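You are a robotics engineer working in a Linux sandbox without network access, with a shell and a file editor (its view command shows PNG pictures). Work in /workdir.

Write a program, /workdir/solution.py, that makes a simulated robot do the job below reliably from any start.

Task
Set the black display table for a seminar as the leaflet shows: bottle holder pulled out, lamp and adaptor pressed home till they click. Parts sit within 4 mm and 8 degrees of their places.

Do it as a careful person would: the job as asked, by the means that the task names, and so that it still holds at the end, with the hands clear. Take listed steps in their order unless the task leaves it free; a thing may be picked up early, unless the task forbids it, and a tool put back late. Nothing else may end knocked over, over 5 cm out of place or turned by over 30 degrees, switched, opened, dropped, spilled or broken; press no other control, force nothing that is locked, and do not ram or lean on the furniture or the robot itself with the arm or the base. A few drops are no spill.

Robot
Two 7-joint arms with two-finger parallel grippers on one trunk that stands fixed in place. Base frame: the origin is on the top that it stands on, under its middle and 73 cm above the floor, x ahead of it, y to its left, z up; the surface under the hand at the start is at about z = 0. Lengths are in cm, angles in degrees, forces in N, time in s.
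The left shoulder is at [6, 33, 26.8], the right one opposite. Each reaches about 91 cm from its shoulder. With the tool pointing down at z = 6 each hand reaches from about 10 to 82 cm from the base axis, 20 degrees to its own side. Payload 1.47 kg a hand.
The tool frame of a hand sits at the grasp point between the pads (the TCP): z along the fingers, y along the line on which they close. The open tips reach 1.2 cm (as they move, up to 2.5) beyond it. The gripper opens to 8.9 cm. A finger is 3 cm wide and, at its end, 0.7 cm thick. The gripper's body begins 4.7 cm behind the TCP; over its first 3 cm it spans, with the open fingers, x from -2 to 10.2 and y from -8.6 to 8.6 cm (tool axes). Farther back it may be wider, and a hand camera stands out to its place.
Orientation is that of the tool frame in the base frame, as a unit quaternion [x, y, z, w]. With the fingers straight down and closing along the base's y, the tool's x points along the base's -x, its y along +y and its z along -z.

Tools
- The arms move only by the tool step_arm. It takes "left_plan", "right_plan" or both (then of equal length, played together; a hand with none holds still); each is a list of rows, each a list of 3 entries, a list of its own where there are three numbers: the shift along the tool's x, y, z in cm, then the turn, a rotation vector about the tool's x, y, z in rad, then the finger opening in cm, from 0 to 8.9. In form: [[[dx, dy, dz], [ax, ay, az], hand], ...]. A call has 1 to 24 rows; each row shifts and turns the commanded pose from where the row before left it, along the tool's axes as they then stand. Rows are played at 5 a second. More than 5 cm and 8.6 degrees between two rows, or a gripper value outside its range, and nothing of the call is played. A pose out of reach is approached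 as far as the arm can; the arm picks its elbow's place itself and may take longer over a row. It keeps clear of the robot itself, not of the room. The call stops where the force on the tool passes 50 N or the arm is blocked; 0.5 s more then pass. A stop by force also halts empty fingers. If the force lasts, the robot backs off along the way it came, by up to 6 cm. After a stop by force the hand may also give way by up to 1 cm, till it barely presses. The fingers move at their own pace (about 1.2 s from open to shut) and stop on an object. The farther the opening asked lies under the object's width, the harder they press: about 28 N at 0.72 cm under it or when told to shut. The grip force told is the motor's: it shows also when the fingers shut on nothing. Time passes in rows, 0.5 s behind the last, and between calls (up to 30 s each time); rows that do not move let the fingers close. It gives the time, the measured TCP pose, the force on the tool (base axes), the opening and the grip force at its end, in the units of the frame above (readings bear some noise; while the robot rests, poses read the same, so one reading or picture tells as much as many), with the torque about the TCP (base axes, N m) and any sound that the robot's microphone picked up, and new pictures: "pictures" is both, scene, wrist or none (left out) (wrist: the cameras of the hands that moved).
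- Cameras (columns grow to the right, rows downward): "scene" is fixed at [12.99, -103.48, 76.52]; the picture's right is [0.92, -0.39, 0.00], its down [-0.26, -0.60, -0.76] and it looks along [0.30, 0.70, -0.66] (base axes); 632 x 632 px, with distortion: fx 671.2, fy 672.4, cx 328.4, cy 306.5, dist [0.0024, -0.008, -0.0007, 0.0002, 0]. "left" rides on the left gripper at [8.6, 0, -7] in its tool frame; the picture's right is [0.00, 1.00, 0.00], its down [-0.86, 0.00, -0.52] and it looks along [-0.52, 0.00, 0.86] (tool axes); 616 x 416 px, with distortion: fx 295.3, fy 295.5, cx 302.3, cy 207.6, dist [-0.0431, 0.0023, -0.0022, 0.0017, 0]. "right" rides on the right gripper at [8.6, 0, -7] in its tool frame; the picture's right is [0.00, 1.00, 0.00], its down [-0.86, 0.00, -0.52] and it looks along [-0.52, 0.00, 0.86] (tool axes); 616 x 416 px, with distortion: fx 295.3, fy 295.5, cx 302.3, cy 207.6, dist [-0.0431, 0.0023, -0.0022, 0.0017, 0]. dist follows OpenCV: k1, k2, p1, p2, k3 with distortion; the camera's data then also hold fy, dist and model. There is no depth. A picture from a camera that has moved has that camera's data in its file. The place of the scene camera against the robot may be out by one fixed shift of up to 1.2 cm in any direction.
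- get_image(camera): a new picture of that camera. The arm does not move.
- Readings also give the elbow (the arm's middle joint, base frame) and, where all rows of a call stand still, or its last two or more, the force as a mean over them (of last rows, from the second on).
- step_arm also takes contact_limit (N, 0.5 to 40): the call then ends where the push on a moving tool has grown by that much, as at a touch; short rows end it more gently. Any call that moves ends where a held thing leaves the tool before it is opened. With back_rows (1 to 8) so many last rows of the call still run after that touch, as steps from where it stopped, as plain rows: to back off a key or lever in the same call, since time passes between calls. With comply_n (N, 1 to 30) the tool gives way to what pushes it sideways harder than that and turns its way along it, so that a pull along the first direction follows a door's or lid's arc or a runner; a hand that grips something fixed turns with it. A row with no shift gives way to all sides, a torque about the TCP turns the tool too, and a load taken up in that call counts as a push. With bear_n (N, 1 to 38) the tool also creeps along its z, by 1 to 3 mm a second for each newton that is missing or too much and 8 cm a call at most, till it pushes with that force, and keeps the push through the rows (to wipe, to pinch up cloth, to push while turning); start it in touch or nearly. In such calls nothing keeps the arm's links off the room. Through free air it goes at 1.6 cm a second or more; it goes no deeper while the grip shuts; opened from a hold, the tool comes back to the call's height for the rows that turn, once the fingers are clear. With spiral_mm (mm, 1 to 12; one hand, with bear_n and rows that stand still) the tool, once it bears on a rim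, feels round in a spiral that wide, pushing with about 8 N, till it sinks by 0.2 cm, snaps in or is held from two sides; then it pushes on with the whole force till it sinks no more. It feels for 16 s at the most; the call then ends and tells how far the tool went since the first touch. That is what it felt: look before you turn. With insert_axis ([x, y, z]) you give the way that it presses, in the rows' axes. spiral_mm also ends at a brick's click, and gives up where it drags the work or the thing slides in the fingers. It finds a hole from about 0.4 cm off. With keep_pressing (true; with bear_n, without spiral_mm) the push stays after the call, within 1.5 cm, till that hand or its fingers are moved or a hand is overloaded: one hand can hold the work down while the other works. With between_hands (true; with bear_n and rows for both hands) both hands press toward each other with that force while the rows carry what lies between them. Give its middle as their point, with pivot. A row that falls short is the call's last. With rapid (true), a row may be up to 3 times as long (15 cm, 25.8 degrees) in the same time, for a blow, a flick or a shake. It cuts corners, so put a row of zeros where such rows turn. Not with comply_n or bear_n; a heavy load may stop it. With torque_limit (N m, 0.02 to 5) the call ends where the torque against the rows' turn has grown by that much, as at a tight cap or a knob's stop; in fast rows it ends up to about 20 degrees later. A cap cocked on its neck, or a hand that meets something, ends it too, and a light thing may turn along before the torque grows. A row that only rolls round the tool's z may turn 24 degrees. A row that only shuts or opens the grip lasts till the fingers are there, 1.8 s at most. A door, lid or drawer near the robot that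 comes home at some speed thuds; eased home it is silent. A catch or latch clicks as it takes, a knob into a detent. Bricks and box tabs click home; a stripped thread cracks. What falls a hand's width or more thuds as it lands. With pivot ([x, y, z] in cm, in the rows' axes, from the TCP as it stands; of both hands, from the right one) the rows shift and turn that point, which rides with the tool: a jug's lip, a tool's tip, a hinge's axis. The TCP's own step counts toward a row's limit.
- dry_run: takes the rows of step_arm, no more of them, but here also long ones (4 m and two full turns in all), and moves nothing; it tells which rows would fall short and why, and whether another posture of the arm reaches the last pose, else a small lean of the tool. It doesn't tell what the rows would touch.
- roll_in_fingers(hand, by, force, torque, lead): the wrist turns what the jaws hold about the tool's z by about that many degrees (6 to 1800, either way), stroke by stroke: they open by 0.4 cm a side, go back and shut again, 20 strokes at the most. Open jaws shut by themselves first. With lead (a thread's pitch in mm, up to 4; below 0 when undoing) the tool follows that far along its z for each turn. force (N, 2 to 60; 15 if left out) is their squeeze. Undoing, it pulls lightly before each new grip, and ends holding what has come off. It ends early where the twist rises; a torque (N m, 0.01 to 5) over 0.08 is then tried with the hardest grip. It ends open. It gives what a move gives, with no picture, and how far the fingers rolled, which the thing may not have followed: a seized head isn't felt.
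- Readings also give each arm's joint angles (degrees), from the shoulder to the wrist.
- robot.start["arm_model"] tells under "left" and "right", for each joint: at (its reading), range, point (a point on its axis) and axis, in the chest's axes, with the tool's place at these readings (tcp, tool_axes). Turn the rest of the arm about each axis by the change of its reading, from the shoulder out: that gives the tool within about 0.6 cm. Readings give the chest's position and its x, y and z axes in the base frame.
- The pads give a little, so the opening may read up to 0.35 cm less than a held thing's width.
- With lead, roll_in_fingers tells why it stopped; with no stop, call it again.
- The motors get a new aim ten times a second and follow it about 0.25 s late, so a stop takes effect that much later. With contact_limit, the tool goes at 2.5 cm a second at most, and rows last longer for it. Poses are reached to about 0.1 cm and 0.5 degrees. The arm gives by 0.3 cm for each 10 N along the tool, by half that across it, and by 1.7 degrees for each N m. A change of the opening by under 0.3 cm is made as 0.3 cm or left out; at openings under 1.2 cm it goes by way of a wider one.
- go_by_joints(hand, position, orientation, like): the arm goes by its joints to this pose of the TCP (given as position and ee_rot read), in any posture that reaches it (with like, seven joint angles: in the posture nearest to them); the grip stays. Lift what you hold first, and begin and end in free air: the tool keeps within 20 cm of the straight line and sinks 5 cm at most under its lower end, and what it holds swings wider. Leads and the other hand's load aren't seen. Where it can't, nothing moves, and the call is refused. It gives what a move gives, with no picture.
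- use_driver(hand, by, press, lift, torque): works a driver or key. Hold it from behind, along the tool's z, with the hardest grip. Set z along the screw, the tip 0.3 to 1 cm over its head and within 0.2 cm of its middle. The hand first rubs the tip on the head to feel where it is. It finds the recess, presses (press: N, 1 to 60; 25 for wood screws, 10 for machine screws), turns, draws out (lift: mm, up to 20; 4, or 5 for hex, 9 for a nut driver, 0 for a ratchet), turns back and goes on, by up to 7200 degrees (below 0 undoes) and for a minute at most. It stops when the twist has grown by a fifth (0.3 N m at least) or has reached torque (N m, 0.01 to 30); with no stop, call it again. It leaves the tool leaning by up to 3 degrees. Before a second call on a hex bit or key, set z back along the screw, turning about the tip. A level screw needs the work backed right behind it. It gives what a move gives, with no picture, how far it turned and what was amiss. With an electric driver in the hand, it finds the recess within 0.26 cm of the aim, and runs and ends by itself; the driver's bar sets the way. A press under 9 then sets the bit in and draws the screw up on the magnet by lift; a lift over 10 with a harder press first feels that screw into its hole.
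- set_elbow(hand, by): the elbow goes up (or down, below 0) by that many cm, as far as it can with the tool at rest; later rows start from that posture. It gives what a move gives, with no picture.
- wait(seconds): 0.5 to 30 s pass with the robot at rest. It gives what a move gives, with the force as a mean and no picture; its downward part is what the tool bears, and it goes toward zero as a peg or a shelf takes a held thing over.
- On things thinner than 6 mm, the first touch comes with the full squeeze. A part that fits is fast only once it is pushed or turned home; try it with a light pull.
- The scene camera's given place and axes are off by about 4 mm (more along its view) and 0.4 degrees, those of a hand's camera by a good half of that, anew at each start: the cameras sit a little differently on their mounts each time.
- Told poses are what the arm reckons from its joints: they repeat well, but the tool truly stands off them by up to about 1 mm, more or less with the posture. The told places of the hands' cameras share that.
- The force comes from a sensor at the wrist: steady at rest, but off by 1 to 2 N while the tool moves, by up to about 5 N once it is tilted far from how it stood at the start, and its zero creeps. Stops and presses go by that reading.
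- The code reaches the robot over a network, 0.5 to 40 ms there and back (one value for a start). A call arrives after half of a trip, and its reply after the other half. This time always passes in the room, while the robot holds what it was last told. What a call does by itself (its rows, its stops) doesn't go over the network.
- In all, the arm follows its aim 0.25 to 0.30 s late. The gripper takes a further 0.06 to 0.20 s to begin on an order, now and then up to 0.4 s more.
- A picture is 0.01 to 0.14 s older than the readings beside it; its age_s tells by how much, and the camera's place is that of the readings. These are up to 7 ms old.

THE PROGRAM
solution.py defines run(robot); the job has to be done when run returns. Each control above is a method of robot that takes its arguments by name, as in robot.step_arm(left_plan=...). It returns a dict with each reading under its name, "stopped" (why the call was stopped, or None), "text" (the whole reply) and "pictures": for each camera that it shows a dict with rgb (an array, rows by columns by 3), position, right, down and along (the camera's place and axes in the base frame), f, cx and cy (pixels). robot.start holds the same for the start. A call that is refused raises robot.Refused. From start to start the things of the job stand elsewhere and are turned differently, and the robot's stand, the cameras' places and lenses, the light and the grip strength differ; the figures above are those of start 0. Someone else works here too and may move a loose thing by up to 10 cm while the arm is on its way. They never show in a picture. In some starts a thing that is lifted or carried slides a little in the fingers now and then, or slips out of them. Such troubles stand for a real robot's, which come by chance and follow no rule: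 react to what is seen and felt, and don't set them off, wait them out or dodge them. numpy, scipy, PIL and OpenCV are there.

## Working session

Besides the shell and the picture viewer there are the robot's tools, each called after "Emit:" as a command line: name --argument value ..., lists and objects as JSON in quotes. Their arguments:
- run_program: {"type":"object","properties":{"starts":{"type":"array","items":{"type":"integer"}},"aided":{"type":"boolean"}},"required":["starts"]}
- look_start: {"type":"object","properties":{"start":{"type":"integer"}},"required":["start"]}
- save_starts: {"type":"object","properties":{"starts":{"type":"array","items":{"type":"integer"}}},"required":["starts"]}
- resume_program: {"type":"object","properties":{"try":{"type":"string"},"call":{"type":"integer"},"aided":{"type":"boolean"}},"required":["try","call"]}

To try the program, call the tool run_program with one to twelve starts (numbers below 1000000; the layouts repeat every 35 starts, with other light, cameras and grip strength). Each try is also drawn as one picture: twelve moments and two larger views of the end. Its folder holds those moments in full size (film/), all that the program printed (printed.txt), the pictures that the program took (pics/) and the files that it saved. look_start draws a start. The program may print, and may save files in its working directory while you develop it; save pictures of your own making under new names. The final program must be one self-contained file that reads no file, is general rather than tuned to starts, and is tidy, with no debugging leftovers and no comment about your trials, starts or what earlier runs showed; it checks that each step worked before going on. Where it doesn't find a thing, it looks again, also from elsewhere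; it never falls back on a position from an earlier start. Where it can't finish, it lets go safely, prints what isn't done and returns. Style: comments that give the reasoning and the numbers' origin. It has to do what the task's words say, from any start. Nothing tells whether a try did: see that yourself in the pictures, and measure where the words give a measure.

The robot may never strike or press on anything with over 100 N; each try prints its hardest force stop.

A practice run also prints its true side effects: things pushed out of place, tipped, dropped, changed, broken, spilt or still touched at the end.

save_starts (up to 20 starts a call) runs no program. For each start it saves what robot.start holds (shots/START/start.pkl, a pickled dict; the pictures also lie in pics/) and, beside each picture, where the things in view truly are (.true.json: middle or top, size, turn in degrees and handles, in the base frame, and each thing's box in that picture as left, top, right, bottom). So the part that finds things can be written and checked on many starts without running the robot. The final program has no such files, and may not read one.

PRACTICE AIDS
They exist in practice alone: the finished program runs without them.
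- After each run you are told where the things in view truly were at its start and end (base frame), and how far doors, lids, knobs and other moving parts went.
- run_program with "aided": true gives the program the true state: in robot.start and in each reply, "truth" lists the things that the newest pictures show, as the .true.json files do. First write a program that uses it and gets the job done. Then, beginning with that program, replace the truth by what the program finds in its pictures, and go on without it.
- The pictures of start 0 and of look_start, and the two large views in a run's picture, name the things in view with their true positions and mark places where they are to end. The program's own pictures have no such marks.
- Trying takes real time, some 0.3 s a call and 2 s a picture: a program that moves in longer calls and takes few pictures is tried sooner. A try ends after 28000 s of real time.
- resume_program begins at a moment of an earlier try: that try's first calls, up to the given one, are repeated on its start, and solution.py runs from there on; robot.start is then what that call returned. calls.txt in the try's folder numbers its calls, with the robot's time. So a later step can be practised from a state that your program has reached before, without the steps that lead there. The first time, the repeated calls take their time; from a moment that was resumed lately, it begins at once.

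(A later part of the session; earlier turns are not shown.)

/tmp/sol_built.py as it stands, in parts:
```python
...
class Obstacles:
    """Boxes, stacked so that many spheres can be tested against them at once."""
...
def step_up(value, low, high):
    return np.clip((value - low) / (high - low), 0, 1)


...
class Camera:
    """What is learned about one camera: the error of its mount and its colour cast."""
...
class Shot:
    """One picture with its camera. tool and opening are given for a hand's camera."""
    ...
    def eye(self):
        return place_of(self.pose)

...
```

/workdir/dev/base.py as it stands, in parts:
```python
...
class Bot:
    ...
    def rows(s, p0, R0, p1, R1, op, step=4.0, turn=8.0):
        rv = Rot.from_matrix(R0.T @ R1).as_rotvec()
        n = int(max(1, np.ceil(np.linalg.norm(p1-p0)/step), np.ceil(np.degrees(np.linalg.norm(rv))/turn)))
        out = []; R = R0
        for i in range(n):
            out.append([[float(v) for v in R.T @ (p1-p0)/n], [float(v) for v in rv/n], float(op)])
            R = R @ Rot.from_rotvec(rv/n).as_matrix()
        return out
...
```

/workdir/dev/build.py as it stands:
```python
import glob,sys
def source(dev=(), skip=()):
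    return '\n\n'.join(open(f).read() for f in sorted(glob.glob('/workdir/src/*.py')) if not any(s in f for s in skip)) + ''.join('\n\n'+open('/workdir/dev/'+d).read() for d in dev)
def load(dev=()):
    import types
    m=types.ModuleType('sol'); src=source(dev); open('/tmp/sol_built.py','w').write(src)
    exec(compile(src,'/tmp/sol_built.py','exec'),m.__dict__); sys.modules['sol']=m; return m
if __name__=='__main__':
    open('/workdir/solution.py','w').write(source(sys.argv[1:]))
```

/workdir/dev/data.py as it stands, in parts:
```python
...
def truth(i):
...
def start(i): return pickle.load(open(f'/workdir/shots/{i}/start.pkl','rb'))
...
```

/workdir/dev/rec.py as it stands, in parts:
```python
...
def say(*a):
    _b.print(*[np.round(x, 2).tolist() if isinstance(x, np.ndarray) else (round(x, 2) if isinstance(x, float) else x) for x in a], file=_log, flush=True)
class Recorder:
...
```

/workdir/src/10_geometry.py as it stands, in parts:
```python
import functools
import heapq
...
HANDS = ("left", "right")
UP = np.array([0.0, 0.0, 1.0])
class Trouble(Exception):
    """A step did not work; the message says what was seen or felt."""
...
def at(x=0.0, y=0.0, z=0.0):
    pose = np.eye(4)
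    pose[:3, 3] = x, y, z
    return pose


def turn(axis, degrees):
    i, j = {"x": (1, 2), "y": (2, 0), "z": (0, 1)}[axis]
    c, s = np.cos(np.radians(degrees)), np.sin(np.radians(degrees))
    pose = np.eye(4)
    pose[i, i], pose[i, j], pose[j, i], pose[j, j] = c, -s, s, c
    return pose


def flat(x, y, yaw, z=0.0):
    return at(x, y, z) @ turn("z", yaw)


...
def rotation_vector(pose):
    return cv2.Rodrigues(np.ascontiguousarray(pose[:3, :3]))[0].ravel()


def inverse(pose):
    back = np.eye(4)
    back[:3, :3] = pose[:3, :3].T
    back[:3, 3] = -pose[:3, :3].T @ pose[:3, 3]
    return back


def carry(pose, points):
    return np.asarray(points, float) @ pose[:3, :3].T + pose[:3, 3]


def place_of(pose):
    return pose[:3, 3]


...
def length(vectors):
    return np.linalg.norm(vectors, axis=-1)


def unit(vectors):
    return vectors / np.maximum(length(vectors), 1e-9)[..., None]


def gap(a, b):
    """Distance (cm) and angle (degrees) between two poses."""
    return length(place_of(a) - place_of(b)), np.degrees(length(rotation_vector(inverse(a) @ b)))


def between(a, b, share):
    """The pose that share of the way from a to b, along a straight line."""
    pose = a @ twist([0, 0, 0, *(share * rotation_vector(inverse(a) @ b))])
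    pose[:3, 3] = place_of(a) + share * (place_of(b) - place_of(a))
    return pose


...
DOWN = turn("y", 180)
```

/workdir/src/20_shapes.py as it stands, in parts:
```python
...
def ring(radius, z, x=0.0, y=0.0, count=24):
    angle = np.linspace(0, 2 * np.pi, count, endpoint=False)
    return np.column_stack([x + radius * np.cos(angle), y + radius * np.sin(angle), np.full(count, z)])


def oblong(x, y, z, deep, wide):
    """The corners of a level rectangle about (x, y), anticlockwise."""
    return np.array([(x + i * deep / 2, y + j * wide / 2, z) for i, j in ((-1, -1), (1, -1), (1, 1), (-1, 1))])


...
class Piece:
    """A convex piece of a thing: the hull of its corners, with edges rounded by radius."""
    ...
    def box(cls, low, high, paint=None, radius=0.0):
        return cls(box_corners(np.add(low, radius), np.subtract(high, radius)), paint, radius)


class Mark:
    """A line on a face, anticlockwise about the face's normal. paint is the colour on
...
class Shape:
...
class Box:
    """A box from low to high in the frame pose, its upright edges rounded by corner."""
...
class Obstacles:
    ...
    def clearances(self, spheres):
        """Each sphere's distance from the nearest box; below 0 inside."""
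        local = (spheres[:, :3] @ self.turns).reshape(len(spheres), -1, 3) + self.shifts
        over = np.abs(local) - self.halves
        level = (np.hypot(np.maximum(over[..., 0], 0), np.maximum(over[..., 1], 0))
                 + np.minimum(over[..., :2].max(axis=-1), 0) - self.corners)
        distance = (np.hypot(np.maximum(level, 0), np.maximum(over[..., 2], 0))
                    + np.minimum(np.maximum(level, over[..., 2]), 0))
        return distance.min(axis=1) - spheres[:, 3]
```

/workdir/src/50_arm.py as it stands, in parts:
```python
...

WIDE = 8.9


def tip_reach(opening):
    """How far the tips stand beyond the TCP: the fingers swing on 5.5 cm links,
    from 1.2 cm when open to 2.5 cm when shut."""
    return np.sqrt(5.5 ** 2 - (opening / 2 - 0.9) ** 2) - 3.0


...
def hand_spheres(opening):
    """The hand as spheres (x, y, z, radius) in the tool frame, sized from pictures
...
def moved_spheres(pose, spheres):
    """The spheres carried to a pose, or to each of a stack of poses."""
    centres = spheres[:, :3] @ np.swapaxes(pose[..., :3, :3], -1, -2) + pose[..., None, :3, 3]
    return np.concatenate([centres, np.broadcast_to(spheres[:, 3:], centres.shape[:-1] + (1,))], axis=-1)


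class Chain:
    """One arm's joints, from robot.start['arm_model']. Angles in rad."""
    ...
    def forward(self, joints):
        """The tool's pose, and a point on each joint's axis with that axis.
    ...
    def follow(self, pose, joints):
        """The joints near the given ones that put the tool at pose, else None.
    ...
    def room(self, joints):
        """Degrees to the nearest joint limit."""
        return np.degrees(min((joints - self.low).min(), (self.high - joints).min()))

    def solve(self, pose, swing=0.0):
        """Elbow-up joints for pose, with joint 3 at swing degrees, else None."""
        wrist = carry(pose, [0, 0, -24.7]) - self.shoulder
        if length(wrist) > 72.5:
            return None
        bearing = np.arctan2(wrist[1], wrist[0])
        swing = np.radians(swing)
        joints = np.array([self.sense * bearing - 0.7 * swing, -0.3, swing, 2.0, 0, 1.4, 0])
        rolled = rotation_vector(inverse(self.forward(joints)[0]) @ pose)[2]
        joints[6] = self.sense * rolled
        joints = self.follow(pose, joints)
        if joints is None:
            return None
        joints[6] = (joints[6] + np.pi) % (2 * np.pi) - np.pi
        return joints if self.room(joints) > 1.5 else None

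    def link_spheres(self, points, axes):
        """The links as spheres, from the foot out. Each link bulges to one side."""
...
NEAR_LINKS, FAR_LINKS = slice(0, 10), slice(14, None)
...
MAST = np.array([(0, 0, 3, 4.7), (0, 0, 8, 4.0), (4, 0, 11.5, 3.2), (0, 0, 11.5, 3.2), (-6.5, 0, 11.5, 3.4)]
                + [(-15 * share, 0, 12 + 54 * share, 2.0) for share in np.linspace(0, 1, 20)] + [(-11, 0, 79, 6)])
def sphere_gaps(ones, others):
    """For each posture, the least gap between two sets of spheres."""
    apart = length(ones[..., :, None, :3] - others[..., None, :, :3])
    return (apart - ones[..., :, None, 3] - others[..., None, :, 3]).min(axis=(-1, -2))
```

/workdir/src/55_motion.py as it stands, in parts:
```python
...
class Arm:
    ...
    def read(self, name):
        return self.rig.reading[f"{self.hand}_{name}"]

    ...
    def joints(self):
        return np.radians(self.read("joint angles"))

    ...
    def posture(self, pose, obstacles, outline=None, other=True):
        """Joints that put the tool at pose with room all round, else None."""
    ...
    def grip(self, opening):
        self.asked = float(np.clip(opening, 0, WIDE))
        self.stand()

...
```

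```bash
cd /workdir; python3 - <<'E'
import sys; sys.path.insert(0,'dev')
from data import *
for i in range(35):
    s=start(i); t=truth(i); print(i,s['left_position'],s['left_ee_rot'],s['right_position'],s['right_ee_rot'],s['left_opening'],s['chest position'], t.get('leaflet',{}).get('centre'), np.round(s['pictures']['scene']['position']))
E
```

```text
0 [46.19, -2.29, 33.84] [0.0, 1.0, 0.0, 0.0] [8.74, -72.95, 28.88] [0.0, 1.0, 0.0, 0.0] 8.88 [-0.0, 0.0, 26.79] [55.1, -34.3, 20.0] [  13. -103.   77.]
1 [46.17, -3.23, 30.0] [0.0, 1.0, 0.0, 0.0] [54.98, -33.01, 29.95] [0.001, 1.0, 0.001, 0.001] 8.87 [-0.01, 0.01, 26.79] [58.0, -25.9, 20.0] [  7. -14. 109.]
2 [44.59, 32.21, 27.86] [0.0, 1.0, 0.0, 0.0] [37.82, -10.0, 35.36] [-0.003, 1.0, -0.002, 0.002] 8.87 [-0.01, 0.0, 26.8] [57.5, -1.8, 20.0] [ -4. -82.  50.]
3 [38.48, -7.2, 37.18] [0.0, 1.0, 0.0, 0.0] [6.87, -73.04, 31.75] [-0.001, 1.0, 0.0, 0.0] 8.89 [0.0, -0.01, 26.8] [50.3, -29.1, 20.0] [  6. -91.  86.]
4 [39.64, 39.77, 29.8] [-0.001, 1.0, 0.0, 0.0] [39.01, -3.28, 28.6] [-0.001, 1.0, 0.0, 0.0] 8.88 [0.01, 0.01, 26.78] [56.2, -5.5, 20.0] [ -7.  -2. 105.]
5 [40.37, 22.56, 27.59] [0.0, 1.0, 0.0, 0.0] [43.75, -15.0, 26.91] [-0.001, 1.0, 0.0, 0.0] 8.9 [0.0, -0.01, 26.81] [58.4, -1.3, 20.0] [  7.  -3. 107.]
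6 [33.61, 20.1, 36.15] [-0.001, 1.0, 0.0, 0.0] [38.68, -6.28, 29.01] [-0.001, 1.0, 0.0, 0.001] 8.89 [-0.02, 0.01, 26.79] [55.1, -3.6, 20.0] [  6. -92.  40.]
7 [33.11, 20.99, 37.46] [0.0, 1.0, 0.001, 0.0] [38.6, -6.78, 31.12] [0.002, 1.0, 0.0, 0.0] 8.88 [0.0, 0.01, 26.79] [55.8, 0.3, 20.0] [-9. -0. 78.]
8 [44.09, 47.96, 30.42] [0.0, 1.0, 0.0, 0.0] [46.26, 1.68, 33.5] [0.0, 1.0, 0.0, 0.0] 8.87 [-0.0, 0.01, 26.79] [51.7, -1.4, 20.0] [ -5.  -3. 106.]
9 [31.86, -3.27, 37.44] [0.001, 1.0, 0.0, 0.0] [28.77, -39.74, 28.5] [0.0, 1.0, 0.0, 0.0] 8.87 [-0.02, 0.01, 26.8] [56.5, -30.6, 20.0] [ -88. -181.  128.]
10 [40.38, 34.28, 28.35] [0.0, 1.0, 0.002, 0.0] [52.44, -3.21, 27.84] [0.0, 1.0, 0.0, 0.0] 8.88 [0.02, 0.0, 26.8] [55.7, 0.4, 20.0] [-12.  37.  90.]
11 [52.75, 40.12, 28.15] [-0.002, 1.0, -0.001, -0.001] [45.97, -5.7, 35.83] [0.0, 1.0, -0.001, 0.0] 8.87 [0.0, -0.02, 26.79] [56.5, -4.6, 20.0] [ 7. 56. 95.]
12 [49.43, -0.83, 33.29] [-0.001, 1.0, 0.001, 0.0] [48.62, -39.16, 29.66] [0.0, 1.0, 0.0, 0.0] 8.89 [0.01, 0.0, 26.8] [56.4, -19.5, 20.0] [ -1. -83.  76.]
13 [38.51, 25.66, 34.8] [0.0, 1.0, 0.0, 0.001] [45.15, -10.34, 27.7] [0.001, 1.0, 0.0, -0.001] 8.87 [-0.01, 0.01, 26.81] [55.7, 0.0, 20.0] [-9. -0. 78.]
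14 [39.13, 24.72, 29.57] [-0.002, 1.0, 0.0, 0.001] [44.3, -13.37, 29.17] [0.0, 1.0, -0.001, -0.001] 8.87 [-0.0, 0.0, 26.8] [57.3, -2.7, 20.0] [ -1.  11. 108.]
15 [36.55, 28.42, 34.54] [-0.002, 1.0, 0.0, -0.001] [52.9, -3.13, 32.02] [0.0, 1.0, 0.0, 0.001] 8.88 [-0.01, -0.02, 26.8] [57.1, -3.4, 20.0] [  6.   2. 109.]
16 [44.22, 37.49, 31.68] [0.0, 1.0, -0.001, 0.001] [38.33, -8.09, 33.17] [0.0, 1.0, 0.0, 0.001] 8.9 [0.0, -0.02, 26.79] [57.1, -6.5, 20.0] [  5. -17. 106.]
17 [32.93, 32.49, 36.14] [0.0, 1.0, 0.0, 0.0] [46.24, -2.06, 30.49] [0.0, 1.0, 0.0, 0.0] 8.89 [0.0, -0.0, 26.8] [46.8, -3.6, 20.0] [ -3.   9. 107.]
18 [38.93, 4.11, 31.31] [0.0, 1.0, 0.0, 0.0] [35.86, -29.3, 31.52] [0.0, 1.0, -0.001, 0.001] 8.87 [0.01, 0.02, 26.82] [55.7, -19.1, 20.0] [ -30. -104.  158.]
19 [39.7, 42.43, 27.88] [0.0, 1.0, -0.001, -0.002] [46.25, -1.31, 37.37] [-0.001, 1.0, 0.0, 0.0] 8.88 [0.0, 0.0, 26.79] [51.2, -1.7, 20.0] [ -4.   0. 108.]
20 [38.77, 5.37, 28.22] [0.0, 1.0, 0.0, 0.0] [45.98, -44.87, 27.29] [0.0, 1.0, 0.0, 0.0] 8.88 [0.02, 0.0, 26.8] [50.7, -14.8, 20.0] [ -8. -78.  79.]
21 [38.37, 7.87, 29.79] [-0.001, 1.0, 0.0, 0.0] [36.98, -27.92, 32.97] [0.0, 1.0, -0.001, 0.0] 8.88 [0.0, -0.02, 26.8] [51.9, -13.2, 20.0] [ -1. -98.  54.]
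22 [41.8, 19.83, 31.56] [0.0, 1.0, 0.001, 0.0] [44.1, -14.12, 28.48] [0.001, 1.0, 0.0, 0.001] 8.87 [-0.0, 0.01, 26.8] [56.7, 2.7, 20.0] [  2. -87.  40.]
23 [38.5, 7.38, 31.44] [-0.002, 1.0, 0.002, 0.001] [37.65, -26.9, 35.6] [-0.001, 1.0, 0.0, 0.0] 8.89 [0.01, -0.0, 26.81] [56.7, -22.9, 20.0] [-7. 26. 94.]
24 [44.8, 42.22, 33.32] [0.0, 1.0, 0.0, 0.0] [46.06, -4.46, 26.89] [-0.001, 1.0, 0.0, 0.0] 8.87 [0.01, -0.0, 26.81] [56.1, 0.6, 20.0] [  4.  -1. 111.]
25 [34.78, 18.09, 33.91] [-0.001, 1.0, 0.001, 0.002] [44.59, -12.39, 26.63] [0.001, 1.0, 0.0, -0.001] 8.87 [0.01, 0.01, 26.79] [56.8, 0.5, 20.0] [13. 74. 69.]
26 [41.4, 20.58, 32.16] [0.0, 1.0, -0.001, 0.0] [37.29, -11.91, 32.1] [0.0, 1.0, 0.0, 0.0] 8.88 [-0.01, 0.01, 26.8] [58.0, 0.1, 20.0] [-9. -0. 78.]
27 [35.7, 15.94, 32.13] [0.0, 1.0, 0.0, -0.001] [45.21, -9.99, 27.0] [0.0, 1.0, 0.0, -0.001] 8.88 [-0.01, 0.01, 26.81] [52.2, -6.3, 20.0] [  1.   5. 105.]
28 [37.55, 26.94, 37.05] [0.0, 1.0, -0.001, 0.0] [38.02, -9.43, 36.76] [0.0, 1.0, 0.0, 0.0] 8.87 [0.0, 0.01, 26.8] [58.4, -3.2, 20.0] [-13.  51.  82.]
29 [39.63, 41.08, 30.02] [-0.001, 1.0, 0.0, -0.001] [39.07, -3.04, 27.42] [0.0, 1.0, 0.0, 0.0] 8.89 [-0.01, 0.0, 26.81] [52.0, 1.0, 20.0] [-12.   7. 107.]
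30 [38.38, 25.83, 34.39] [-0.001, 1.0, 0.0, 0.001] [49.1, -8.52, 37.39] [0.0, 1.0, 0.0, 0.0] 8.89 [-0.03, -0.0, 26.8] [58.2, -1.4, 20.0] [-23.  83. 156.]
31 [33.67, 19.88, 36.27] [0.0, 1.0, 0.0, 0.001] [38.63, -6.53, 35.36] [-0.001, 1.0, -0.001, 0.0] 8.88 [0.01, 0.02, 26.79] [57.1, 0.5, 20.0] [-18.  47.  82.]
32 [38.97, -3.47, 31.01] [0.001, 1.0, 0.0, 0.0] [6.82, -73.02, 32.65] [0.0, 1.0, 0.0, 0.0] 8.88 [0.01, 0.0, 26.79] [56.8, -32.3, 20.0] [  3. -55. 108.]
33 [31.8, -3.68, 37.44] [0.0, 1.0, 0.0, 0.0] [6.82, -73.07, 36.18] [0.001, 1.0, 0.0, 0.0] 8.88 [-0.0, 0.0, 26.8] None [ -4. -20. 107.]
34 [31.78, 3.76, 37.42] [0.0, 1.0, 0.0, 0.0] [36.35, -28.66, 36.81] [0.0, 1.0, 0.001, -0.001] 8.87 [-0.01, 0.01, 26.81] [55.5, -22.6, 20.0] [ -1. -18. 110.]
```

```bash
cd /workdir; python3 - <<'E'
import re
p='src/20_shapes.py'; s=open(p).read()
s=s.replace('''        """Each sphere's distance from the nearest box; below 0 inside."""''','''        """Each sphere's distance from each box; below 0 inside."""''')
s=s.replace('''        return distance.min(axis=1) - spheres[:, 3]''','''        return distance - spheres[:, 3:]''')
s=s.replace('''        local = (spheres[:, :3] @ self.turns)''','''        spheres = spheres.reshape(-1, 4)
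        local = (spheres[:, :3] @ self.turns)''')
open(p,'w').write(s)
p='src/50_arm.py'; s=open(p).read()
s=s.replace('''        """Degrees to the nearest joint limit."""
        return np.degrees(min((joints - self.low).min(), (self.high - joints).min()))
''','''        """Degrees to the nearest joint limit."""
        return np.degrees(min((joints - self.low).min(), (self.high - joints).min()))

    def strain(self, joints):
        """0 for an easy posture. Near a limit or full stretch the robot begins to
        swing the elbow by itself, which could not be foreseen."""
        room = np.degrees(np.minimum(joints - self.low, self.high - joints))
        stretch = length(self.forward(joints)[1][5] - self.shoulder)
        return 3 * (step_up(room, 22, 4) ** 2).sum() + 2 * step_up(stretch, 66, 72) + abs(joints[2])
''')
s=s.replace("return joints if self.room(joints) > 1.5 else None","return joints if self.room(joints) > JOINT_ROOM else None")
s=s.replace("WIDE = 8.9\n","WIDE = 8.9\nJOINT_ROOM = 5    # degrees; the robot refuses joint moves that end 2 degrees from a limit\n")
open(p,'w').write(s)
E
cat > src/40_parts.py <<'E'
# ---------------------------------------------------------------------------
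# The things of the job. Sizes were measured with the hand cameras and by touch.
# ---------------------------------------------------------------------------

# The table's frame: origin on the worktop under the middle of its front edge,
# x away from the robot, y to the left.
TOP = 6.7                      # height of the table's top
POCKET = (9.92, 6.85)          # for the pen block; its rim stands 0.2 proud
SOCKET = (10.42, -10.11)       # for the adaptor; its plate stands 0.3 proud
LAMP_FOOT = (9.92, -22.29)     # for the post; its rim stands 0.2 proud
SLOT_X, LONG_SLOT_Y, SHORT_SLOT_Y = 2.74, -1.49, -18.43
SLOT_WIDTH, SLOT_DEPTH = 1.46, 1.3
HOLDER_Y, HOLDER_TRAVEL = 18.3, 8.6
BLOCK_HOLES = (-1.65, 1.65)
HUB = 5.6                      # the lamp head's socket lies this far along its x
ALL_ROUND = range(0, 360, 30)

WORKTOP = Box((-60, -200, -20), (200, 200, 0))
# Other jobs stand to both sides, with leaflets of their own at the back, before the wall.
SURROUNDINGS = [Box((-15, 46, 0), (45, 110, 7)), Box((13, 53, 0), (45, 110, 35)),
                Box((-15, -110, 0), (45, -47, 7)), Box((10, -110, 0), (45, -49, 35)),
                Box((42, -200, 0), (60, 200, 200))]


def centred(size, corner=0.0):
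    return Box(-np.array(size) / 2, np.array(size) / 2, corner)


class Grip:
    """A way to hold a part: the tool's pose in the part's frame, and the width held.
    A rough grip serves to move the part, but not to fit it."""

    def __init__(self, tool, width, cost, rough=False):
        self.tool, self.width, self.cost, self.rough = tool, width, cost, rough


def grips_from_above(point, yaws, width, bite, cost=0.0, pitches=(0, 15, -15, 30, -30), rough=False):
    """Grips whose tips reach bite under the point. The tool may pitch between the
    pads; it then stays higher, so that the tips' corners go no deeper."""
    return [Grip(at(*point) @ at(0, 0, 1.5 * abs(np.sin(np.radians(pitch))) - bite) @ turn("z", yaw)
                 @ DOWN @ turn("y", pitch) @ at(0, 0, -tip_reach(width)), width, cost + abs(pitch) / 10, rough)
            for yaw in yaws for pitch in pitches]


class Part:
    """A thing, with its pose once it has been found. The frame of a loose part lies
    in its middle, z up as it stands."""

    def __init__(self, name, shape, boxes, grips=(), alike=(0,)):
        self.name, self.shape, self.boxes = name, shape, boxes
        self.grips = sorted(grips, key=lambda grip: grip.cost)
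        self.alike = [turn("z", yaw) for yaw in alike]   # turns that leave it the same
        self.pose = None

    @functools.cached_property
    def spheres(self):
        return np.vstack([box.spheres() for box in self.boxes])

    def placed(self):
        return [] if self.pose is None else [box.placed(self.pose) for box in self.boxes]


def make_parts():
    def marker(name):
        return Part(name, Shape([Piece(np.vstack([ring(0.6, 2.2), ring(0.52, 5.8)]), "purple", 0.1),
                                 Piece(np.vstack([ring(0.6, -5.8), ring(0.6, 2.0)]), "white", 0.1)]),
                    [centred((1.4, 1.4, 11.8), 0.7)],
                    grips_from_above((0, 0, 5.9), ALL_ROUND, 1.4, 3.2), ALL_ROUND)

    parts = [
        Part("table",
             Shape(marks=[Mark(oblong(*POCKET, TOP + 0.2, 4.15, 6.95), "light"),
                          Mark(oblong(*SOCKET, TOP + 0.15, 8.39, 8.39), "light"),
                          Mark(oblong(*LAMP_FOOT, TOP + 0.2, 2.11, 2.11), "light"),
                          Mark(oblong(SLOT_X, LONG_SLOT_Y, TOP, SLOT_WIDTH, 23.41), "dark"),
                          Mark(oblong(SLOT_X, SHORT_SLOT_Y, TOP, SLOT_WIDTH, 8.43), "dark")], spacing=0.4),
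             [Box((0, -27.3, 4.9), (40.2, 27.3, TOP), corner=3)]),
        # The leaflet's frame lies under the middle of its lower edge; it leans back by 27 degrees.
        Part("leaflet", None,
             [Box((0, -21, 0), (1, 21, 29.7), pose=at(0, 0, TOP) @ turn("y", 27)),
              Box((7, -21, TOP), (19.3, 21, TOP + 14))]),
        # The holder's frame is the table's, moved to the holder's middle line and out with it.
        Part("bottle holder", None, [Box((0, -4.1, 2), (11.6, 4.1, 4.9)), Box((-1.75, -1, 5.1), (0, 1, 7.1))]),
        Part("marker board", None, [centred((11.6, 14, 3.6))]),
        Part("device block", None, [centred((9, 17, 3))]),
        Part("adaptor rest", None, [centred((6.4, 4.4, 2.5))]),
        Part("pen block",
             Shape([Piece.box((-3, -1.6, -2.2), (3, 1.6, 2.2), "green", 0.1)]),
             [centred((6, 3.2, 4.4))],
             grips_from_above((0, 0, 2.2), (0, 180), 3.2, 1.8)
             + grips_from_above((0, 0, 2.2), (90, 270), 6.0, 1.8, cost=0.7), (0, 180)),
        marker("first marker"), marker("second marker"),
        Part("adaptor",
             Shape([Piece.box((-2.2, -1.5, -1.05), (2.2, 1.5, 2.95), "blue", 0.45)]),
             [centred((4.4, 3, 5.9))],
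             grips_from_above((0, 0, 2.95), (0, 180), 3.0, 2.8)
             + grips_from_above((0, 0, 2.95), (90, 270), 4.4, 2.8, cost=0.7), (0, 180)),
        Part("lamp post",
             Shape([Piece.box((-0.6, -0.6, -8.5), (0.6, 0.6, 8.5), None, 0.05)]),
             [centred((1.2, 1.2, 17))],
             grips_from_above((0, 0, 8.5), (0, 90, 180, 270), 1.2, 3.5), (0, 90, 180, 270)),
        Part("lamp head",
             Shape([Piece.box((-6.9, -1.3, 0.1), (6.9, 1.3, 1), "white", 0.15),
                    Piece.box((4.3, -1.3, -1), (6.9, 1.3, 0.1), "white", 0.05)]),
             [centred((13.8, 2.6, 2))],
             grips_from_above((5.3, 0, 1), (0, 180), 2.6, 1.6)
             + [grip for x in (0.5, -2.5, -5) for grip in
                grips_from_above((x, 0, 1), (0, 180), 2.6, 1.6, cost=abs(x) / 3, pitches=(0, 15, -15), rough=True)]),
        Part("bottle",
             Shape([Piece(np.vstack([ring(1.5, 6.55), ring(1.5, 8.25)]), "teal", 0.05)]),
             [Box((-2.9, -2.9, -8.3), (2.9, 2.9, 3.7), 2.9), Box((-2.3, -2.3, 1.7), (2.3, 2.3, 6.3), 2.3),
              Box((-1.55, -1.55, 5.2), (1.55, 1.55, 8.3), 1.55)],
             grips_from_above((0, 0, 8.3), ALL_ROUND, 3.1, 1.8), ALL_ROUND),
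        # The devices' screens face along their -y.
        Part("tablet", Shape([Piece.box((-10.65, -0.4, -6.9), (10.65, 0.4, 6.9), None, 0.3)]),
             [centred((21.3, 1, 13.8))], grips_from_above((0, 0, 6.9), (0, 180), 0.8, 3.2)),
        Part("phone", Shape([Piece.box((-3.4, -0.4, -7), (3.4, 0.4, 7), None, 0.3)]),
             [centred((6.8, 0.8, 14))], grips_from_above((0, 0, 7), (0, 180), 0.8, 3.2))]
    return {part.name: part for part in parts}


class Seat:
    """Where a part goes: its pose when home, in the frame of the thing that takes it.
    It enters by depth, under push N, and is then leaned back about its lower edge."""

    def __init__(self, part, base, home, depth, push, clicks=False, lean=0.0):
        self.part, self.base, self.home = part, base, home
        self.depth, self.push, self.clicks, self.lean = depth, push, clicks, lean

    @property
    def pose(self):
        return self.base.pose @ self.home

    def leaned(self, degrees):
        edge = at(0, 0, self.part.boxes[0].low[2])
        return self.pose @ edge @ turn("x", -degrees) @ inverse(edge)


def make_seats(parts):
    """The seats, in the leaflet's order."""
    table, block, post = parts["table"], parts["pen block"], parts["lamp post"]
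    seats = [Seat(block, table, flat(*POCKET, 90, 6.9), 2.2, 4)]
    seats += [Seat(parts[name], block, at(hole, 0, 4.6), 3.5, 4)
              for name, hole in zip(("first marker", "second marker"), BLOCK_HOLES)]
    seats += [Seat(parts["adaptor"], table, flat(*SOCKET, 90, 8.05), 1.9, 30, clicks=True),
              Seat(post, table, flat(*LAMP_FOOT, 0, 13.4), 2.0, 30, clicks=True),
              Seat(parts["lamp head"], post, flat(0, 0, -90, 8.5) @ at(-HUB, 0, 0), 1.0, 30, clicks=True),
              Seat(parts["bottle"], parts["bottle holder"], at(4.3, 0, 8.3 + 2), 3.0, 4),
              Seat(parts["tablet"], table, flat(SLOT_X, LONG_SLOT_Y, 90, TOP - SLOT_DEPTH + 6.9),
                   SLOT_DEPTH, 3, lean=25),
              Seat(parts["phone"], table, flat(SLOT_X, SHORT_SLOT_Y, 90, TOP - SLOT_DEPTH + 7),
                   SLOT_DEPTH, 3, lean=25)]
    return {seat.part.name: seat for seat in seats}
E
python3 - <<'E'
import sys; sys.path.insert(0,'/workdir/dev')
import build,numpy as np
S=build.load()
P=S.make_parts(); Z=S.make_seats(P); P['table'].pose=np.eye(4)
s=Z['tablet']; T=s.leaned(25); print(np.round(T,2), 'screen', np.round(-T[:3,1],2))
E
```

```text
[[ 0.   -0.91 -0.42 -0.18]
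 [ 1.    0.    0.   -1.49]
 [ 0.   -0.42  0.91 11.65]
 [ 0.    0.    0.    1.  ]] screen [ 0.91 -0.    0.42]
```

```bash
cd /workdir; cat > src/55_motion.py <<'E'
# ---------------------------------------------------------------------------
# Moving an arm
# ---------------------------------------------------------------------------

# The hand's camera: its place in the tool frame, and the way that it looks.
LENS, GAZE = np.array([8.56, 0.0, -7.0]), np.array([-0.518, 0.0, 0.856])
SWINGS = (0, 30, -30, 60, -60)   # elbow postures that are tried, as joint 3's angle
ROOM = 1.5        # cm kept from everything in joint moves, which end up to 2 degrees off in posture
SKY = 21.0        # nothing loose is taller than the 18.2 cm post; long moves stay above this
# How far each joint can move the hand, cm for a rad: sets how finely a move is checked.
LEVERS = np.array([65, 65, 45, 50, 25, 30, 13.0])
STIFFNESS = 30.0  # N for each cm that the arm gives along the tool


def viewpoint(like, point, distance):
    """The tool pose, turned as like, whose camera has the point in its middle."""
    pose = like.copy()
    pose[:3, 3] = point - like[:3, :3] @ (LENS + distance * GAZE)
    return pose


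def raised(pose, by):
    return at(0, 0, by) @ pose


def stations(poses, pace, degrees=8):
    """Poses along the straight legs between the given ones, pace cm apart at most."""
    way = [poses[0]]
    for one, two in zip(poses, poses[1:]):
        distance, angle = gap(one, two)
        count = int(max(distance / pace, angle / degrees)) + 1
        way += [between(one, two, k / count) for k in range(1, count + 1)]
    return np.array(way)


class Arm:
    def __init__(self, rig, hand):
        self.rig, self.hand = rig, hand
        self.chain = Chain(rig.reading, hand)
        self.camera = Camera()
        self.asked = min(WIDE, self.opening)
        self.held = None       # the part in the hand, and
        self.hold = None       # its pose in the tool frame

    def read(self, name):
        return self.rig.reading[f"{self.hand}_{name}"]

    @property
    def pose(self):
        pose = at(*self.read("position"))
        pose[:3, :3] = Rotation.from_quat(self.read("ee_rot")).as_matrix()
        return pose

    @property
    def joints(self):
        return np.radians(self.read("joint angles"))

    @property
    def opening(self):
        return self.read("opening")

    @property
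    def force(self):
        return np.array(self.read("wrist_force"))

    @property
    def other(self):
        return self.rig.arms[HANDS[self.hand == "left"]]

    def outline(self):
        """The hand and what it holds, as spheres in the tool frame."""
        spheres = hand_spheres(round(self.opening, 1))
        return np.vstack([spheres, moved_spheres(self.hold, self.held.spheres)]) if self.held else spheres

    def spheres(self):
        tool, points, axes = self.chain.forward(self.joints)
        return np.vstack([self.chain.link_spheres(points, axes), moved_spheres(tool, self.outline())])

    @functools.cached_property
    def parked(self):
        """The posture in which this arm is out of the other's way: high, and out to its side."""
        return self.chain.solve(flat(24, 56 * np.sign(self.chain.shoulder[1]), 180, 42) @ DOWN)

    def clearances(self, postures, obstacles, outline, partner):
        """For each posture: the least distance to the room or to the robot itself,
        and the height of the outline's lowest point. partner is the other arm's spheres."""
        tools, points, axes = self.chain.forward(np.atleast_2d(postures))
        links, hand = self.chain.link_spheres(points, axes), moved_spheres(tools, outline)
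        moving = np.concatenate([links[:, 5:], hand], axis=1)
        clear = obstacles.clearances(moving).reshape(len(moving), -1).min(axis=1)
        # The robot checks its own body again, exactly, so these gaps may be a little less.
        own = np.minimum.reduce([sphere_gaps(moving, np.vstack([MAST, partner[partner[:, 3] > 0.7]])),
                                 sphere_gaps(hand, links[:, NEAR_LINKS]),
                                 sphere_gaps(links[:, FAR_LINKS], links[:, :6]) + 1.0])
        return np.minimum(clear, own + 0.5), (hand[..., 2] - hand[..., 3]).min(axis=1)

    def posture(self, poses, obstacles, outline, load=np.zeros((0, 4))):
        """Joints for the first of the tool poses, with room all round for outline and
        load, from which the arm can slide on through the others while the other arm is
        parked. Gives the joints and the worst strain, or None."""
        loaded = np.vstack([outline, load])
        if obstacles.clearances(moved_spheres(poses[0], loaded)).min() < ROOM:
            return None
        partner = self.other.chain.link_spheres(*self.other.chain.forward(self.other.parked)[1:])
        for swing in SWINGS:
            way = [self.chain.solve(poses[0], swing)]
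            for pose in poses[1:]:
                way.append(None if way[-1] is None else self.chain.follow(pose, way[-1]))
            if any(joints is None or self.chain.room(joints) < JOINT_ROOM for joints in way):
                continue
            # Further on, the hand goes near things on purpose: only its larger spheres count.
            if (self.clearances(way[0], obstacles, loaded, partner)[0][0] >= ROOM
                    and self.clearances(way, obstacles, outline[outline[:, 3] > 3], partner)[0].min() >= 1):
                return way[0], max(map(self.chain.strain, way))
        return None

    def route(self, goal, obstacles):
        """Postures that lead to goal by straight joint moves, else None. The way is
        searched through raised and drawn-in copies of both ends; low flight costs extra."""
        outline, partner, chain = self.outline(), self.other.spheres(), self.chain
        nodes = [self.joints, goal]
        ends, lowest = self.clearances(np.array(nodes), obstacles, outline, partner)
        for joints, low in zip(nodes[:2], lowest):
            tool = chain.forward(joints)[0]
            outward = (place_of(tool) - chain.shoulder) * [1, 1, 0]
            rise = max(SKY + 1 - low, 0)
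            for lift, radius in ((rise, None), (rise + 9, None), (rise, 32), (rise + 9, 40), (rise / 2, 28)):
                shift = lift * UP + (0 if radius is None else radius * unit(outward) - outward)
                node = chain.follow(at(*shift) @ tool, joints) if length(shift) > 1 else None
                if node is not None and chain.room(node) > JOINT_ROOM:
                    nodes.append(node)
        for one, two in itertools.combinations(list(nodes[2:]), 2):
            if abs(one[6] - two[6]) > 0.5 and gap(chain.forward(one)[0], chain.forward(two)[0])[0] > 15:
                nodes += [np.r_[one[:6], two[6]], np.r_[two[:6], one[6]]][:max(0, 24 - len(nodes))]

        def price(i, j):
            span = np.abs(nodes[j] - nodes[i]) @ LEVERS
            way = np.linspace(nodes[i], nodes[j], int(span / 3) + 3)
            clear, low = self.clearances(way, obstacles, outline, partner)
            # An end that lies in a tight place may be left or reached, but no closer.
            need = min([ROOM] + [ends[k] - 0.15 for k in (i, j) if k < 2])
            if clear.min() < need:
                return None
            sideways = length(np.diff(chain.forward(way)[0][:, :2, 3], axis=0))
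            return 25 + span + 12 * sideways @ step_up(low[1:], SKY, SKY - 3) + 10 * max(0, 3 - clear[1:-1].min())

        # Lazy shortest path: a leg is checked only once its bare length makes it the best.
        queue, done = [(0.0, 0.0, True, [0])], set()
        while queue:
            _, spent, checked, path = heapq.heappop(queue)
            if path[-1] in done:
                continue
            rest = np.abs(goal - nodes[path[-1]]) @ LEVERS
            if not checked:
                cost = price(*path[-2:])
                if cost is not None:
                    heapq.heappush(queue, (spent + cost + rest, spent + cost, True, path))
                continue
            if path[-1] == 1:
                return [nodes[i] for i in path[1:]]
            done.add(path[-1])
            for j in set(range(len(nodes))) - done:
                guess = 25 + (np.abs(nodes[j] - nodes[path[-1]]) + np.abs(goal - nodes[j])) @ LEVERS
                heapq.heappush(queue, (spent + guess, spent, False, path + [j]))
        return None

    def travel(self, goal, obstacles):
        """Go to the posture goal through free air."""
        way = self.route(goal, obstacles)
        if way is None:
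            raise Trouble(f"no free way for the {self.hand} arm")
        for node in way:
            # Hops of 45 degrees at most keep the robot's own joint move on the checked line.
            start = self.joints
            hops = int(np.abs(node - start)[:6].max() / np.radians(45)) + 1
            for joints in np.linspace(start, node, hops + 1)[1:]:
                tool = self.chain.forward(joints)[0]
                reply = self.rig.call("go_by_joints", hand=self.hand, position=place_of(tool).tolist(),
                                      orientation=Rotation.from_matrix(tool[:3, :3]).as_quat().tolist(),
                                      like=np.degrees(joints).tolist())
                if reply["stopped"] or gap(self.pose, tool)[0] > 1.5:
                    raise Trouble(f"the {self.hand} arm did not arrive: {reply['stopped']}")

    def park(self, obstacles):
        if np.abs(self.joints - self.parked).max() > 0.15:
            self.travel(self.parked, obstacles)

    def play(self, rows, **options):
        """Play rows, as many calls as they take. Gives why they stopped, or None."""
        for first in range(0, len(rows), 24):
            reply = self.rig.call("step_arm", **{f"{self.hand}_plan": rows[first:first + 24]}, **options)
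            if reply["stopped"]:
                return reply["stopped"]
        return None

    def slide(self, *poses, pace=2.0, **options):
        """Move the tool along straight lines through the poses, pace cm a row."""
        way = stations([self.pose, *poses], pace, min(3 * pace + 1, 8))
        steps = [inverse(one) @ two for one, two in zip(way, way[1:])]
        return self.play([[place_of(step).tolist(), rotation_vector(step).tolist(), self.asked]
                          for step in steps], **options)

    def stand(self, count=1, **options):
        return self.play([[[0, 0, 0], [0, 0, 0], self.asked]] * count, **options)

    def grip(self, opening):
        opening = float(np.clip(opening, 0, WIDE))
        if abs(opening - self.asked) > 0.1:
            self.asked = opening
            self.stand()

    def look(self):
        # The arm trails its aim by 0.3 s and a picture is up to 0.14 s old: let it settle.
        self.rig.call("wait", seconds=0.5)
        picture = self.rig.call("get_image", camera=self.hand)["pictures"][self.hand]
        return Shot(picture, self.camera, self.pose, self.opening)


class Rig:
    """The robot, with its newest readings and the sounds that it has heard."""

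    def __init__(self, robot):
        self.robot, self.reading = robot, dict(robot.start)
        self.clicks = 0
        self.arms = {hand: Arm(self, hand) for hand in HANDS}

    def call(self, control, **arguments):
        try:
            reply = getattr(self.robot, control)(**arguments)
        except self.robot.Refused as refusal:
            raise Trouble(f"{control} was refused: {refusal}") from refusal
        self.reading.update(reply)
        self.clicks += "click" in reply["text"]
        return reply
E
cat > src/60_planning.py <<'E'
# ---------------------------------------------------------------------------
# Choosing a hand, a grip and a way
# ---------------------------------------------------------------------------

SPARE = 1.6       # the fingers open this much wider than what they take or leave
VIEW_RISE = 9.0   # from this far above a grip, the camera has the part in its middle
Plan = collections.namedtuple("Plan", "cost arm grip joints")


class Scene:
    """What stands where, and what the arms can do about it."""

    def __init__(self, rig):
        self.arms = list(rig.arms.values())
        self.parts = make_parts()
        self.seats = make_seats(self.parts)
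        self.table = self.parts["table"]

    def obstacles(self, *without):
        if self.table.pose is None:
            # Before the table is found: anything low, and leaflets from 36 cm on.
            return Obstacles([Box((-60, -200, -20), (200, 200, SKY - 2)), Box((40, -200, 0), (200, 200, 34))])
        return Obstacles([WORKTOP] + [box.placed(self.table.pose) for box in SURROUNDINGS]
                         + [box for part in self.parts.values() if part not in without for box in part.placed()])

    def way_out(self, part):
        """The level shift that takes the part out from under the table's edge."""
        if place_of(part.pose)[2] < TOP - 2:
            slab = Obstacles(self.table.placed())
            spheres = moved_spheres(part.pose, part.spheres)
            spheres[:, 2] = TOP - 0.9
            for distance, way in itertools.product(range(12), ((-1, 0, 0), (0, 1, 0), (0, -1, 0))):
                shift = self.table.pose[:3, :3] @ way * distance
                if slab.clearances(spheres + [*shift, 0]).min() > 0.7:
                    return shift
        return np.zeros(3)

    def approach(self, arm, poses, opening, obstacles, rises, load=np.zeros((0, 4))):
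        """What it costs to slide the hand through the tool poses, coming from one of
        the rises above the first, and the posture to start from; None if it can't."""
        outline = hand_spheres(round(min(opening, WIDE), 1))
        clear = obstacles.clearances(moved_spheres(stations([raised(poses[0], rises[0]), *poses], 1.2), outline))
        clear = clear.min(axis=0)
        # The worktop's height is sure; a thing's place only to a few millimetres.
        if clear[0] < 0.15 or clear[1:].min() < 0.35:
            return None
        for rise in rises:
            found = arm.posture([raised(poses[0], rise), *poses], obstacles, outline, load)
            if found:
                return 2 * (step_up(clear[1:], 2.0, 0.35) ** 2).sum() + found[1] + (rise - rises[0]) / 5, found[0]
        return None

    def way_to_take(self, arm, part, grip, obstacles):
        grasp = part.pose @ grip.tool
        out = at(*self.way_out(part)) @ raised(grasp, 0.3)
        return self.approach(arm, [grasp, out, raised(out, VIEW_RISE)], grip.width + SPARE, obstacles,
                             (VIEW_RISE, VIEW_RISE + 5, VIEW_RISE + 10))

    def way_to_leave(self, arm, seat, hold, width, obstacles, known=None):
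        """The cheapest way to seat a part that sits in the hand as hold: its cost, the
        posture to start from, and which of the part's like turns it takes."""
        known, ways = {} if known is None else known, []
        leaned = seat.leaned(seat.lean)
        for alike in seat.part.alike:
            poses = [pose @ alike @ inverse(hold) for pose in (seat.pose, leaned, leaned @ at(0, 0, 6))]
            key = (arm.hand, width, (np.round(poses[0], 2) + 0).tobytes())
            if key not in known:
                known[key] = self.approach(arm, poses, width + SPARE, obstacles, seat.depth + np.array([3, 6, 10]),
                                           moved_spheres(hold, seat.part.spheres))
            if known[key]:
                ways.append((*known[key], alike))
        return min(ways, key=lambda way: way[0], default=None)

    def plan(self, seat, rough=False, ignoring=()):
        """The cheapest way to bring a part from where it is to the seat, or None."""
        part, known, best = seat.part, {}, None
        obstacles, around = self.obstacles(part, *ignoring), self.obstacles(*ignoring)
        for grip, arm in itertools.product(part.grips, self.arms):
            if best and grip.cost >= best.cost - 0.1:
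                break
            take = self.way_to_take(arm, part, grip, obstacles) if rough or not grip.rough else None
            if not take or (best and grip.cost + take[0] >= best.cost):
                continue
            leave = self.way_to_leave(arm, seat, inverse(grip.tool), grip.width, obstacles, known)
            if leave and (not best or grip.cost + take[0] + leave[0] < best.cost):
                best = Plan(grip.cost + take[0] + leave[0], arm, grip, take[1])
        return best

    def free_spots(self, part):
        """Places where the part can wait, those farthest from all other work first."""
        spots = [carry(self.table.pose, (x, y, TOP)) for x in (5, 8) for y in (15, 18.5, 22)]
        spots += [np.array([x, y, 0.0]) for x in (9, 14, 19) for y in range(-21, 22, 6)]
        busy = [other.pose for other in self.parts.values() if other.grips and other is not part]
        busy += [self.table.pose @ at(x, y) for x, y in (POCKET, SOCKET, LAMP_FOOT, (-3, -8), (-3, 5),
                                                         (-4, HOLDER_Y), (-10, HOLDER_Y))]
        busy = np.array([place_of(pose)[:2] for pose in busy if pose is not None])
        return sorted(spots, key=lambda spot: -length(busy - spot[:2]).min())

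    def detour(self, seat, onward=True):
        """A waiting place for the seat's part, from which it can be brought to the seat
        more easily. Gives the cost of both moves and that place as a seat, or None."""
        part, best = seat.part, None
        here, obstacles = part.pose, self.obstacles(part)
        rest = -part.boxes[0].low[2]
        for spot in self.free_spots(part):
            for yaw in range(0, 360, 45) if len(part.alike) < 4 else [0]:
                pose = flat(spot[0], spot[1], yaw, spot[2] + rest)
                if obstacles.clearances(moved_spheres(raised(pose, 1.5), part.spheres)).min() < 1.4:
                    continue
                stop = Seat(part, self.table, inverse(self.table.pose) @ pose, 0.0, 2)
                first = self.plan(stop, rough=True)
                part.pose = pose
                second = first and self.plan(seat)
                part.pose = here
                if second and (not best or first.cost + second.cost < best[0]):
                    best = first.cost + second.cost, stop
            if best:
                break
        return best
E
sed -i 's/^import functools/import collections\nimport functools/' src/10_geometry.py
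cat > dev/e6.py <<'E'
def run(robot):
    # survey data set
    R = Recorder(robot); rig = Rig(R); L, Rt = rig.arms['left'], rig.arms['right']
    sc = Scene(rig)
    for arm in (L, Rt):
        x, y, z = place_of(arm.pose)
        arm.slide(at(min(30 - x, 0), 0, max(38 - z, 0)) @ arm.pose, pace=3)
        say('back', arm.hand, place_of(arm.pose), np.degrees(arm.joints))
    def go(arm, pose):
        o = sc.obstacles()
        q = arm.posture([pose], o, arm.outline())
        if q is None: say('no posture', arm.hand, place_of(pose)); return False
        arm.travel(q[0], o); say('go', arm.hand, place_of(pose), np.degrees(arm.joints)); return True
    for arm, y in ((L, 20), (Rt, -20)):
        if go(arm, flat(25, y, 0, 46) @ DOWN @ turn('y', 18)): arm.look()
    h = R.truth['display table bottle holder']['centre']
    T = flat(h[0] - 5.8, h[1] - 18.3, 0); sc.table.pose = T
    lf = R.truth['leaflet']; sc.parts['leaflet'].pose = flat(lf['centre'][0], lf['centre'][1], lf['yaw'] + 90) @ at(-9.65)
    sc.parts['adaptor rest'].boxes = [Box((-60, -200, -20), (200, 200, SKY - 2))]; sc.parts['adaptor rest'].pose = np.eye(4)
    for arm, views in ((Rt, ((6, -28, -70, 15, 40), (3, -14, 180, 15, 36), (2, -10, 70, 15, 36), (-8, -15, 0, 15, 38))),
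                       (L, ((12, 28, 70, 15, 40), (3, 2, 180, 15, 36), (2, -2, -70, 15, 36), (-8, 15, 0, 15, 38)))):
        arm.other.park(sc.obstacles())
        for x, y, yaw, pitch, d in views:
            for dy in (0, 20, -20, 40, -40):
                if go(arm, viewpoint(turn('z', yaw + dy) @ DOWN @ turn('y', pitch), carry(T, [x, y, 6]), d)):
                    arm.look(); break
E
python3 - <<'E'
import sys; sys.path.insert(0,'/workdir/dev')
import build,numpy as np
S=build.load()
for p in (-18,0,18): print(p, (S.DOWN@S.turn('y',p))[:3,:3]@S.GAZE)
E
python3 dev/build.py rec.py e6.py
```

```text
-18 [ 0.75716582  0.         -0.65403357]
0 [ 0.518  0.    -0.856]
18 [ 0.22812873  0.         -0.97417518]
```

Emit:
run_program --starts '[0,8]' --aided true

```text
start 0: the program ran to its end; ended at 53 s after 39 calls; force stops 0; side effects: none; picture: runs/009_start0/film.png
truly, at the start (base frame, cm): display tablet middle [33.5, -64.8, 8.1], turned -9.0 degrees; phone middle [32.7, -69.5, 8.2], turned -9.0 degrees; board marker middle [42.6, 11.6, 7.1], turned -121.0 degrees; board marker middle [39.5, 6.4, 7.1], turned -121.0 degrees; pen block middle [19.1, -29.5, 2.2], turned 16.0 degrees; lamp post middle [47.3, 1.5, 9.7], turned -121.0 degrees; lamp head middle [22.0, -52.3, 1.0], turned -131.0 degrees; mains adaptor middle [22.2, -9.9, 3.0], turned 152.0 degrees; grey castor wheel middle [18.3, -81.8, 0.9], turned -90.0 degrees; display table bottle holder middle [35.5, -13.6, 5.0], slid to 0.0 (shut 0.0, open 8.6); marker board middle [45.0, 6.4, 1.8], turned -121.0 degrees; grey castor wheel middle [18.3, -90.2, 0.9], turned -90.0 degrees; castor stem middle [18.3, -97.5, 2.8], turned -90.0 degrees; device block middle [33.1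, -67.2, 1.5], turned -99.0 degrees; leaflet middle [55.1, -34.3, 20.0], turned -82.0 degrees; castor body middle [32.4, -87.3, 2.8], turned -90.0 degrees
truly, at the end (base frame, cm): small bottle middle [16.3, 2.5, 8.3], turned -171.0 degrees; display tablet middle [33.5, -64.8, 8.1], turned -9.0 degrees; phone middle [32.7, -69.5, 8.2], turned -9.0 degrees; pen block middle [19.1, -29.5, 2.2], turned 16.0 degrees; lamp post middle [47.3, 1.5, 9.7], turned -121.0 degrees; lamp head middle [22.0, -52.3, 1.0], turned -131.0 degrees; mains adaptor middle [22.2, -9.9, 3.0], turned 152.0 degrees; display table bottle holder middle [35.5, -13.6, 5.0], slid to 0.0 (shut 0.0, open 8.6); adaptor rest middle [23.9, -37.6, 1.3], turned -90.0 degrees; device block middle [33.1, -67.2, 1.5], turned -99.0 degrees; leaflet middle [55.1, -34.3, 20.0], turned -82.0 degrees
truly, parts that move: display table bottle holder slides from 0 (shut) to 86 (open) mm: 0 at the start, 0 to 0 on the way, 0 at the end

start 8: the program ran to its end; ended at 64 s after 40 calls; force stops 0; side effects: none; picture: runs/009_start8/film.png
truly, at the start (base frame, cm): small bottle middle [20.6, 14.1, 8.3], turned -21.0 degrees; display tablet middle [28.2, -30.3, 8.1], turned 1.0 degrees; phone middle [28.3, -35.0, 8.2], turned 1.0 degrees; board marker middle [35.4, 42.5, 7.1], turned -89.0 degrees; board marker middle [35.5, 36.5, 7.1], turned -89.0 degrees; pen block middle [7.5, -8.5, 2.2], turned 28.0 degrees; lamp post middle [44.7, 36.4, 9.7], turned -89.0 degrees; lamp head middle [17.4, -20.0, 1.0], turned 144.0 degrees; mains adaptor middle [27.9, 34.8, 3.0], turned 108.0 degrees; leaflet middle [51.7, -1.4, 20.0], turned -92.0 degrees; marker board middle [40.2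, 39.4, 1.8], turned -89.0 degrees; model star base middle [39.1, 61.9, 2.2], turned -90.0 degrees; model table middle [22.1, 53.5, 2.7], turned -90.0 degrees; display table bottle holder middle [30.5, 21.4, 5.0], slid to 0.0 (shut 0.0, open 8.6); model table rest middle [22.4, 58.2, 1.4], turned -90.0 degrees; adaptor rest middle [18.9, -2.6, 1.3], turned -90.0 degrees
truly, at the end (base frame, cm): small bottle middle [20.6, 14.1, 8.3], turned -21.0 degrees; display tablet middle [28.2, -30.3, 8.1], turned 1.0 degrees; phone middle [28.3, -35.0, 8.2], turned 1.0 degrees; pen block middle [7.5, -8.5, 2.2], turned 28.0 degrees; lamp post middle [44.7, 36.4, 9.7], turned -89.0 degrees; lamp head middle [17.4, -20.0, 1.0], turned 144.0 degrees; mains adaptor middle [27.9, 34.8, 3.0], turned 108.0 degrees; display table bottle holder middle [30.5, 21.4, 5.0], slid to 0.0 (shut 0.0, open 8.6); adaptor rest middle [18.9, -2.6, 1.3], turned -90.0 degrees; castor body middle [27.5, -52.3, 2.8], turned -90.0 degrees; castor stem middle [13.3, -62.5, 2.8], turned -90.0 degrees; body rest middle [28.0, -52.2, 1.5], turned -90.0 degrees; castor axle middle [15.1, -70.6, 4.1], turned -90.0 degrees; grey castor wheel middle [13.3, -55.2, 0.9], turned -90.0 degrees; brake disc middle [11.7, -66.8, 2.3], turned -90.0 degrees; grey castor wheel middle [13.3, -46.8, 0.9], turned -90.0 degrees
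truly, parts that move: display table bottle holder slides from 0 (shut) to 86 (open) mm: 0 at the start, 0 to 0 on the way, 0 at the end
```

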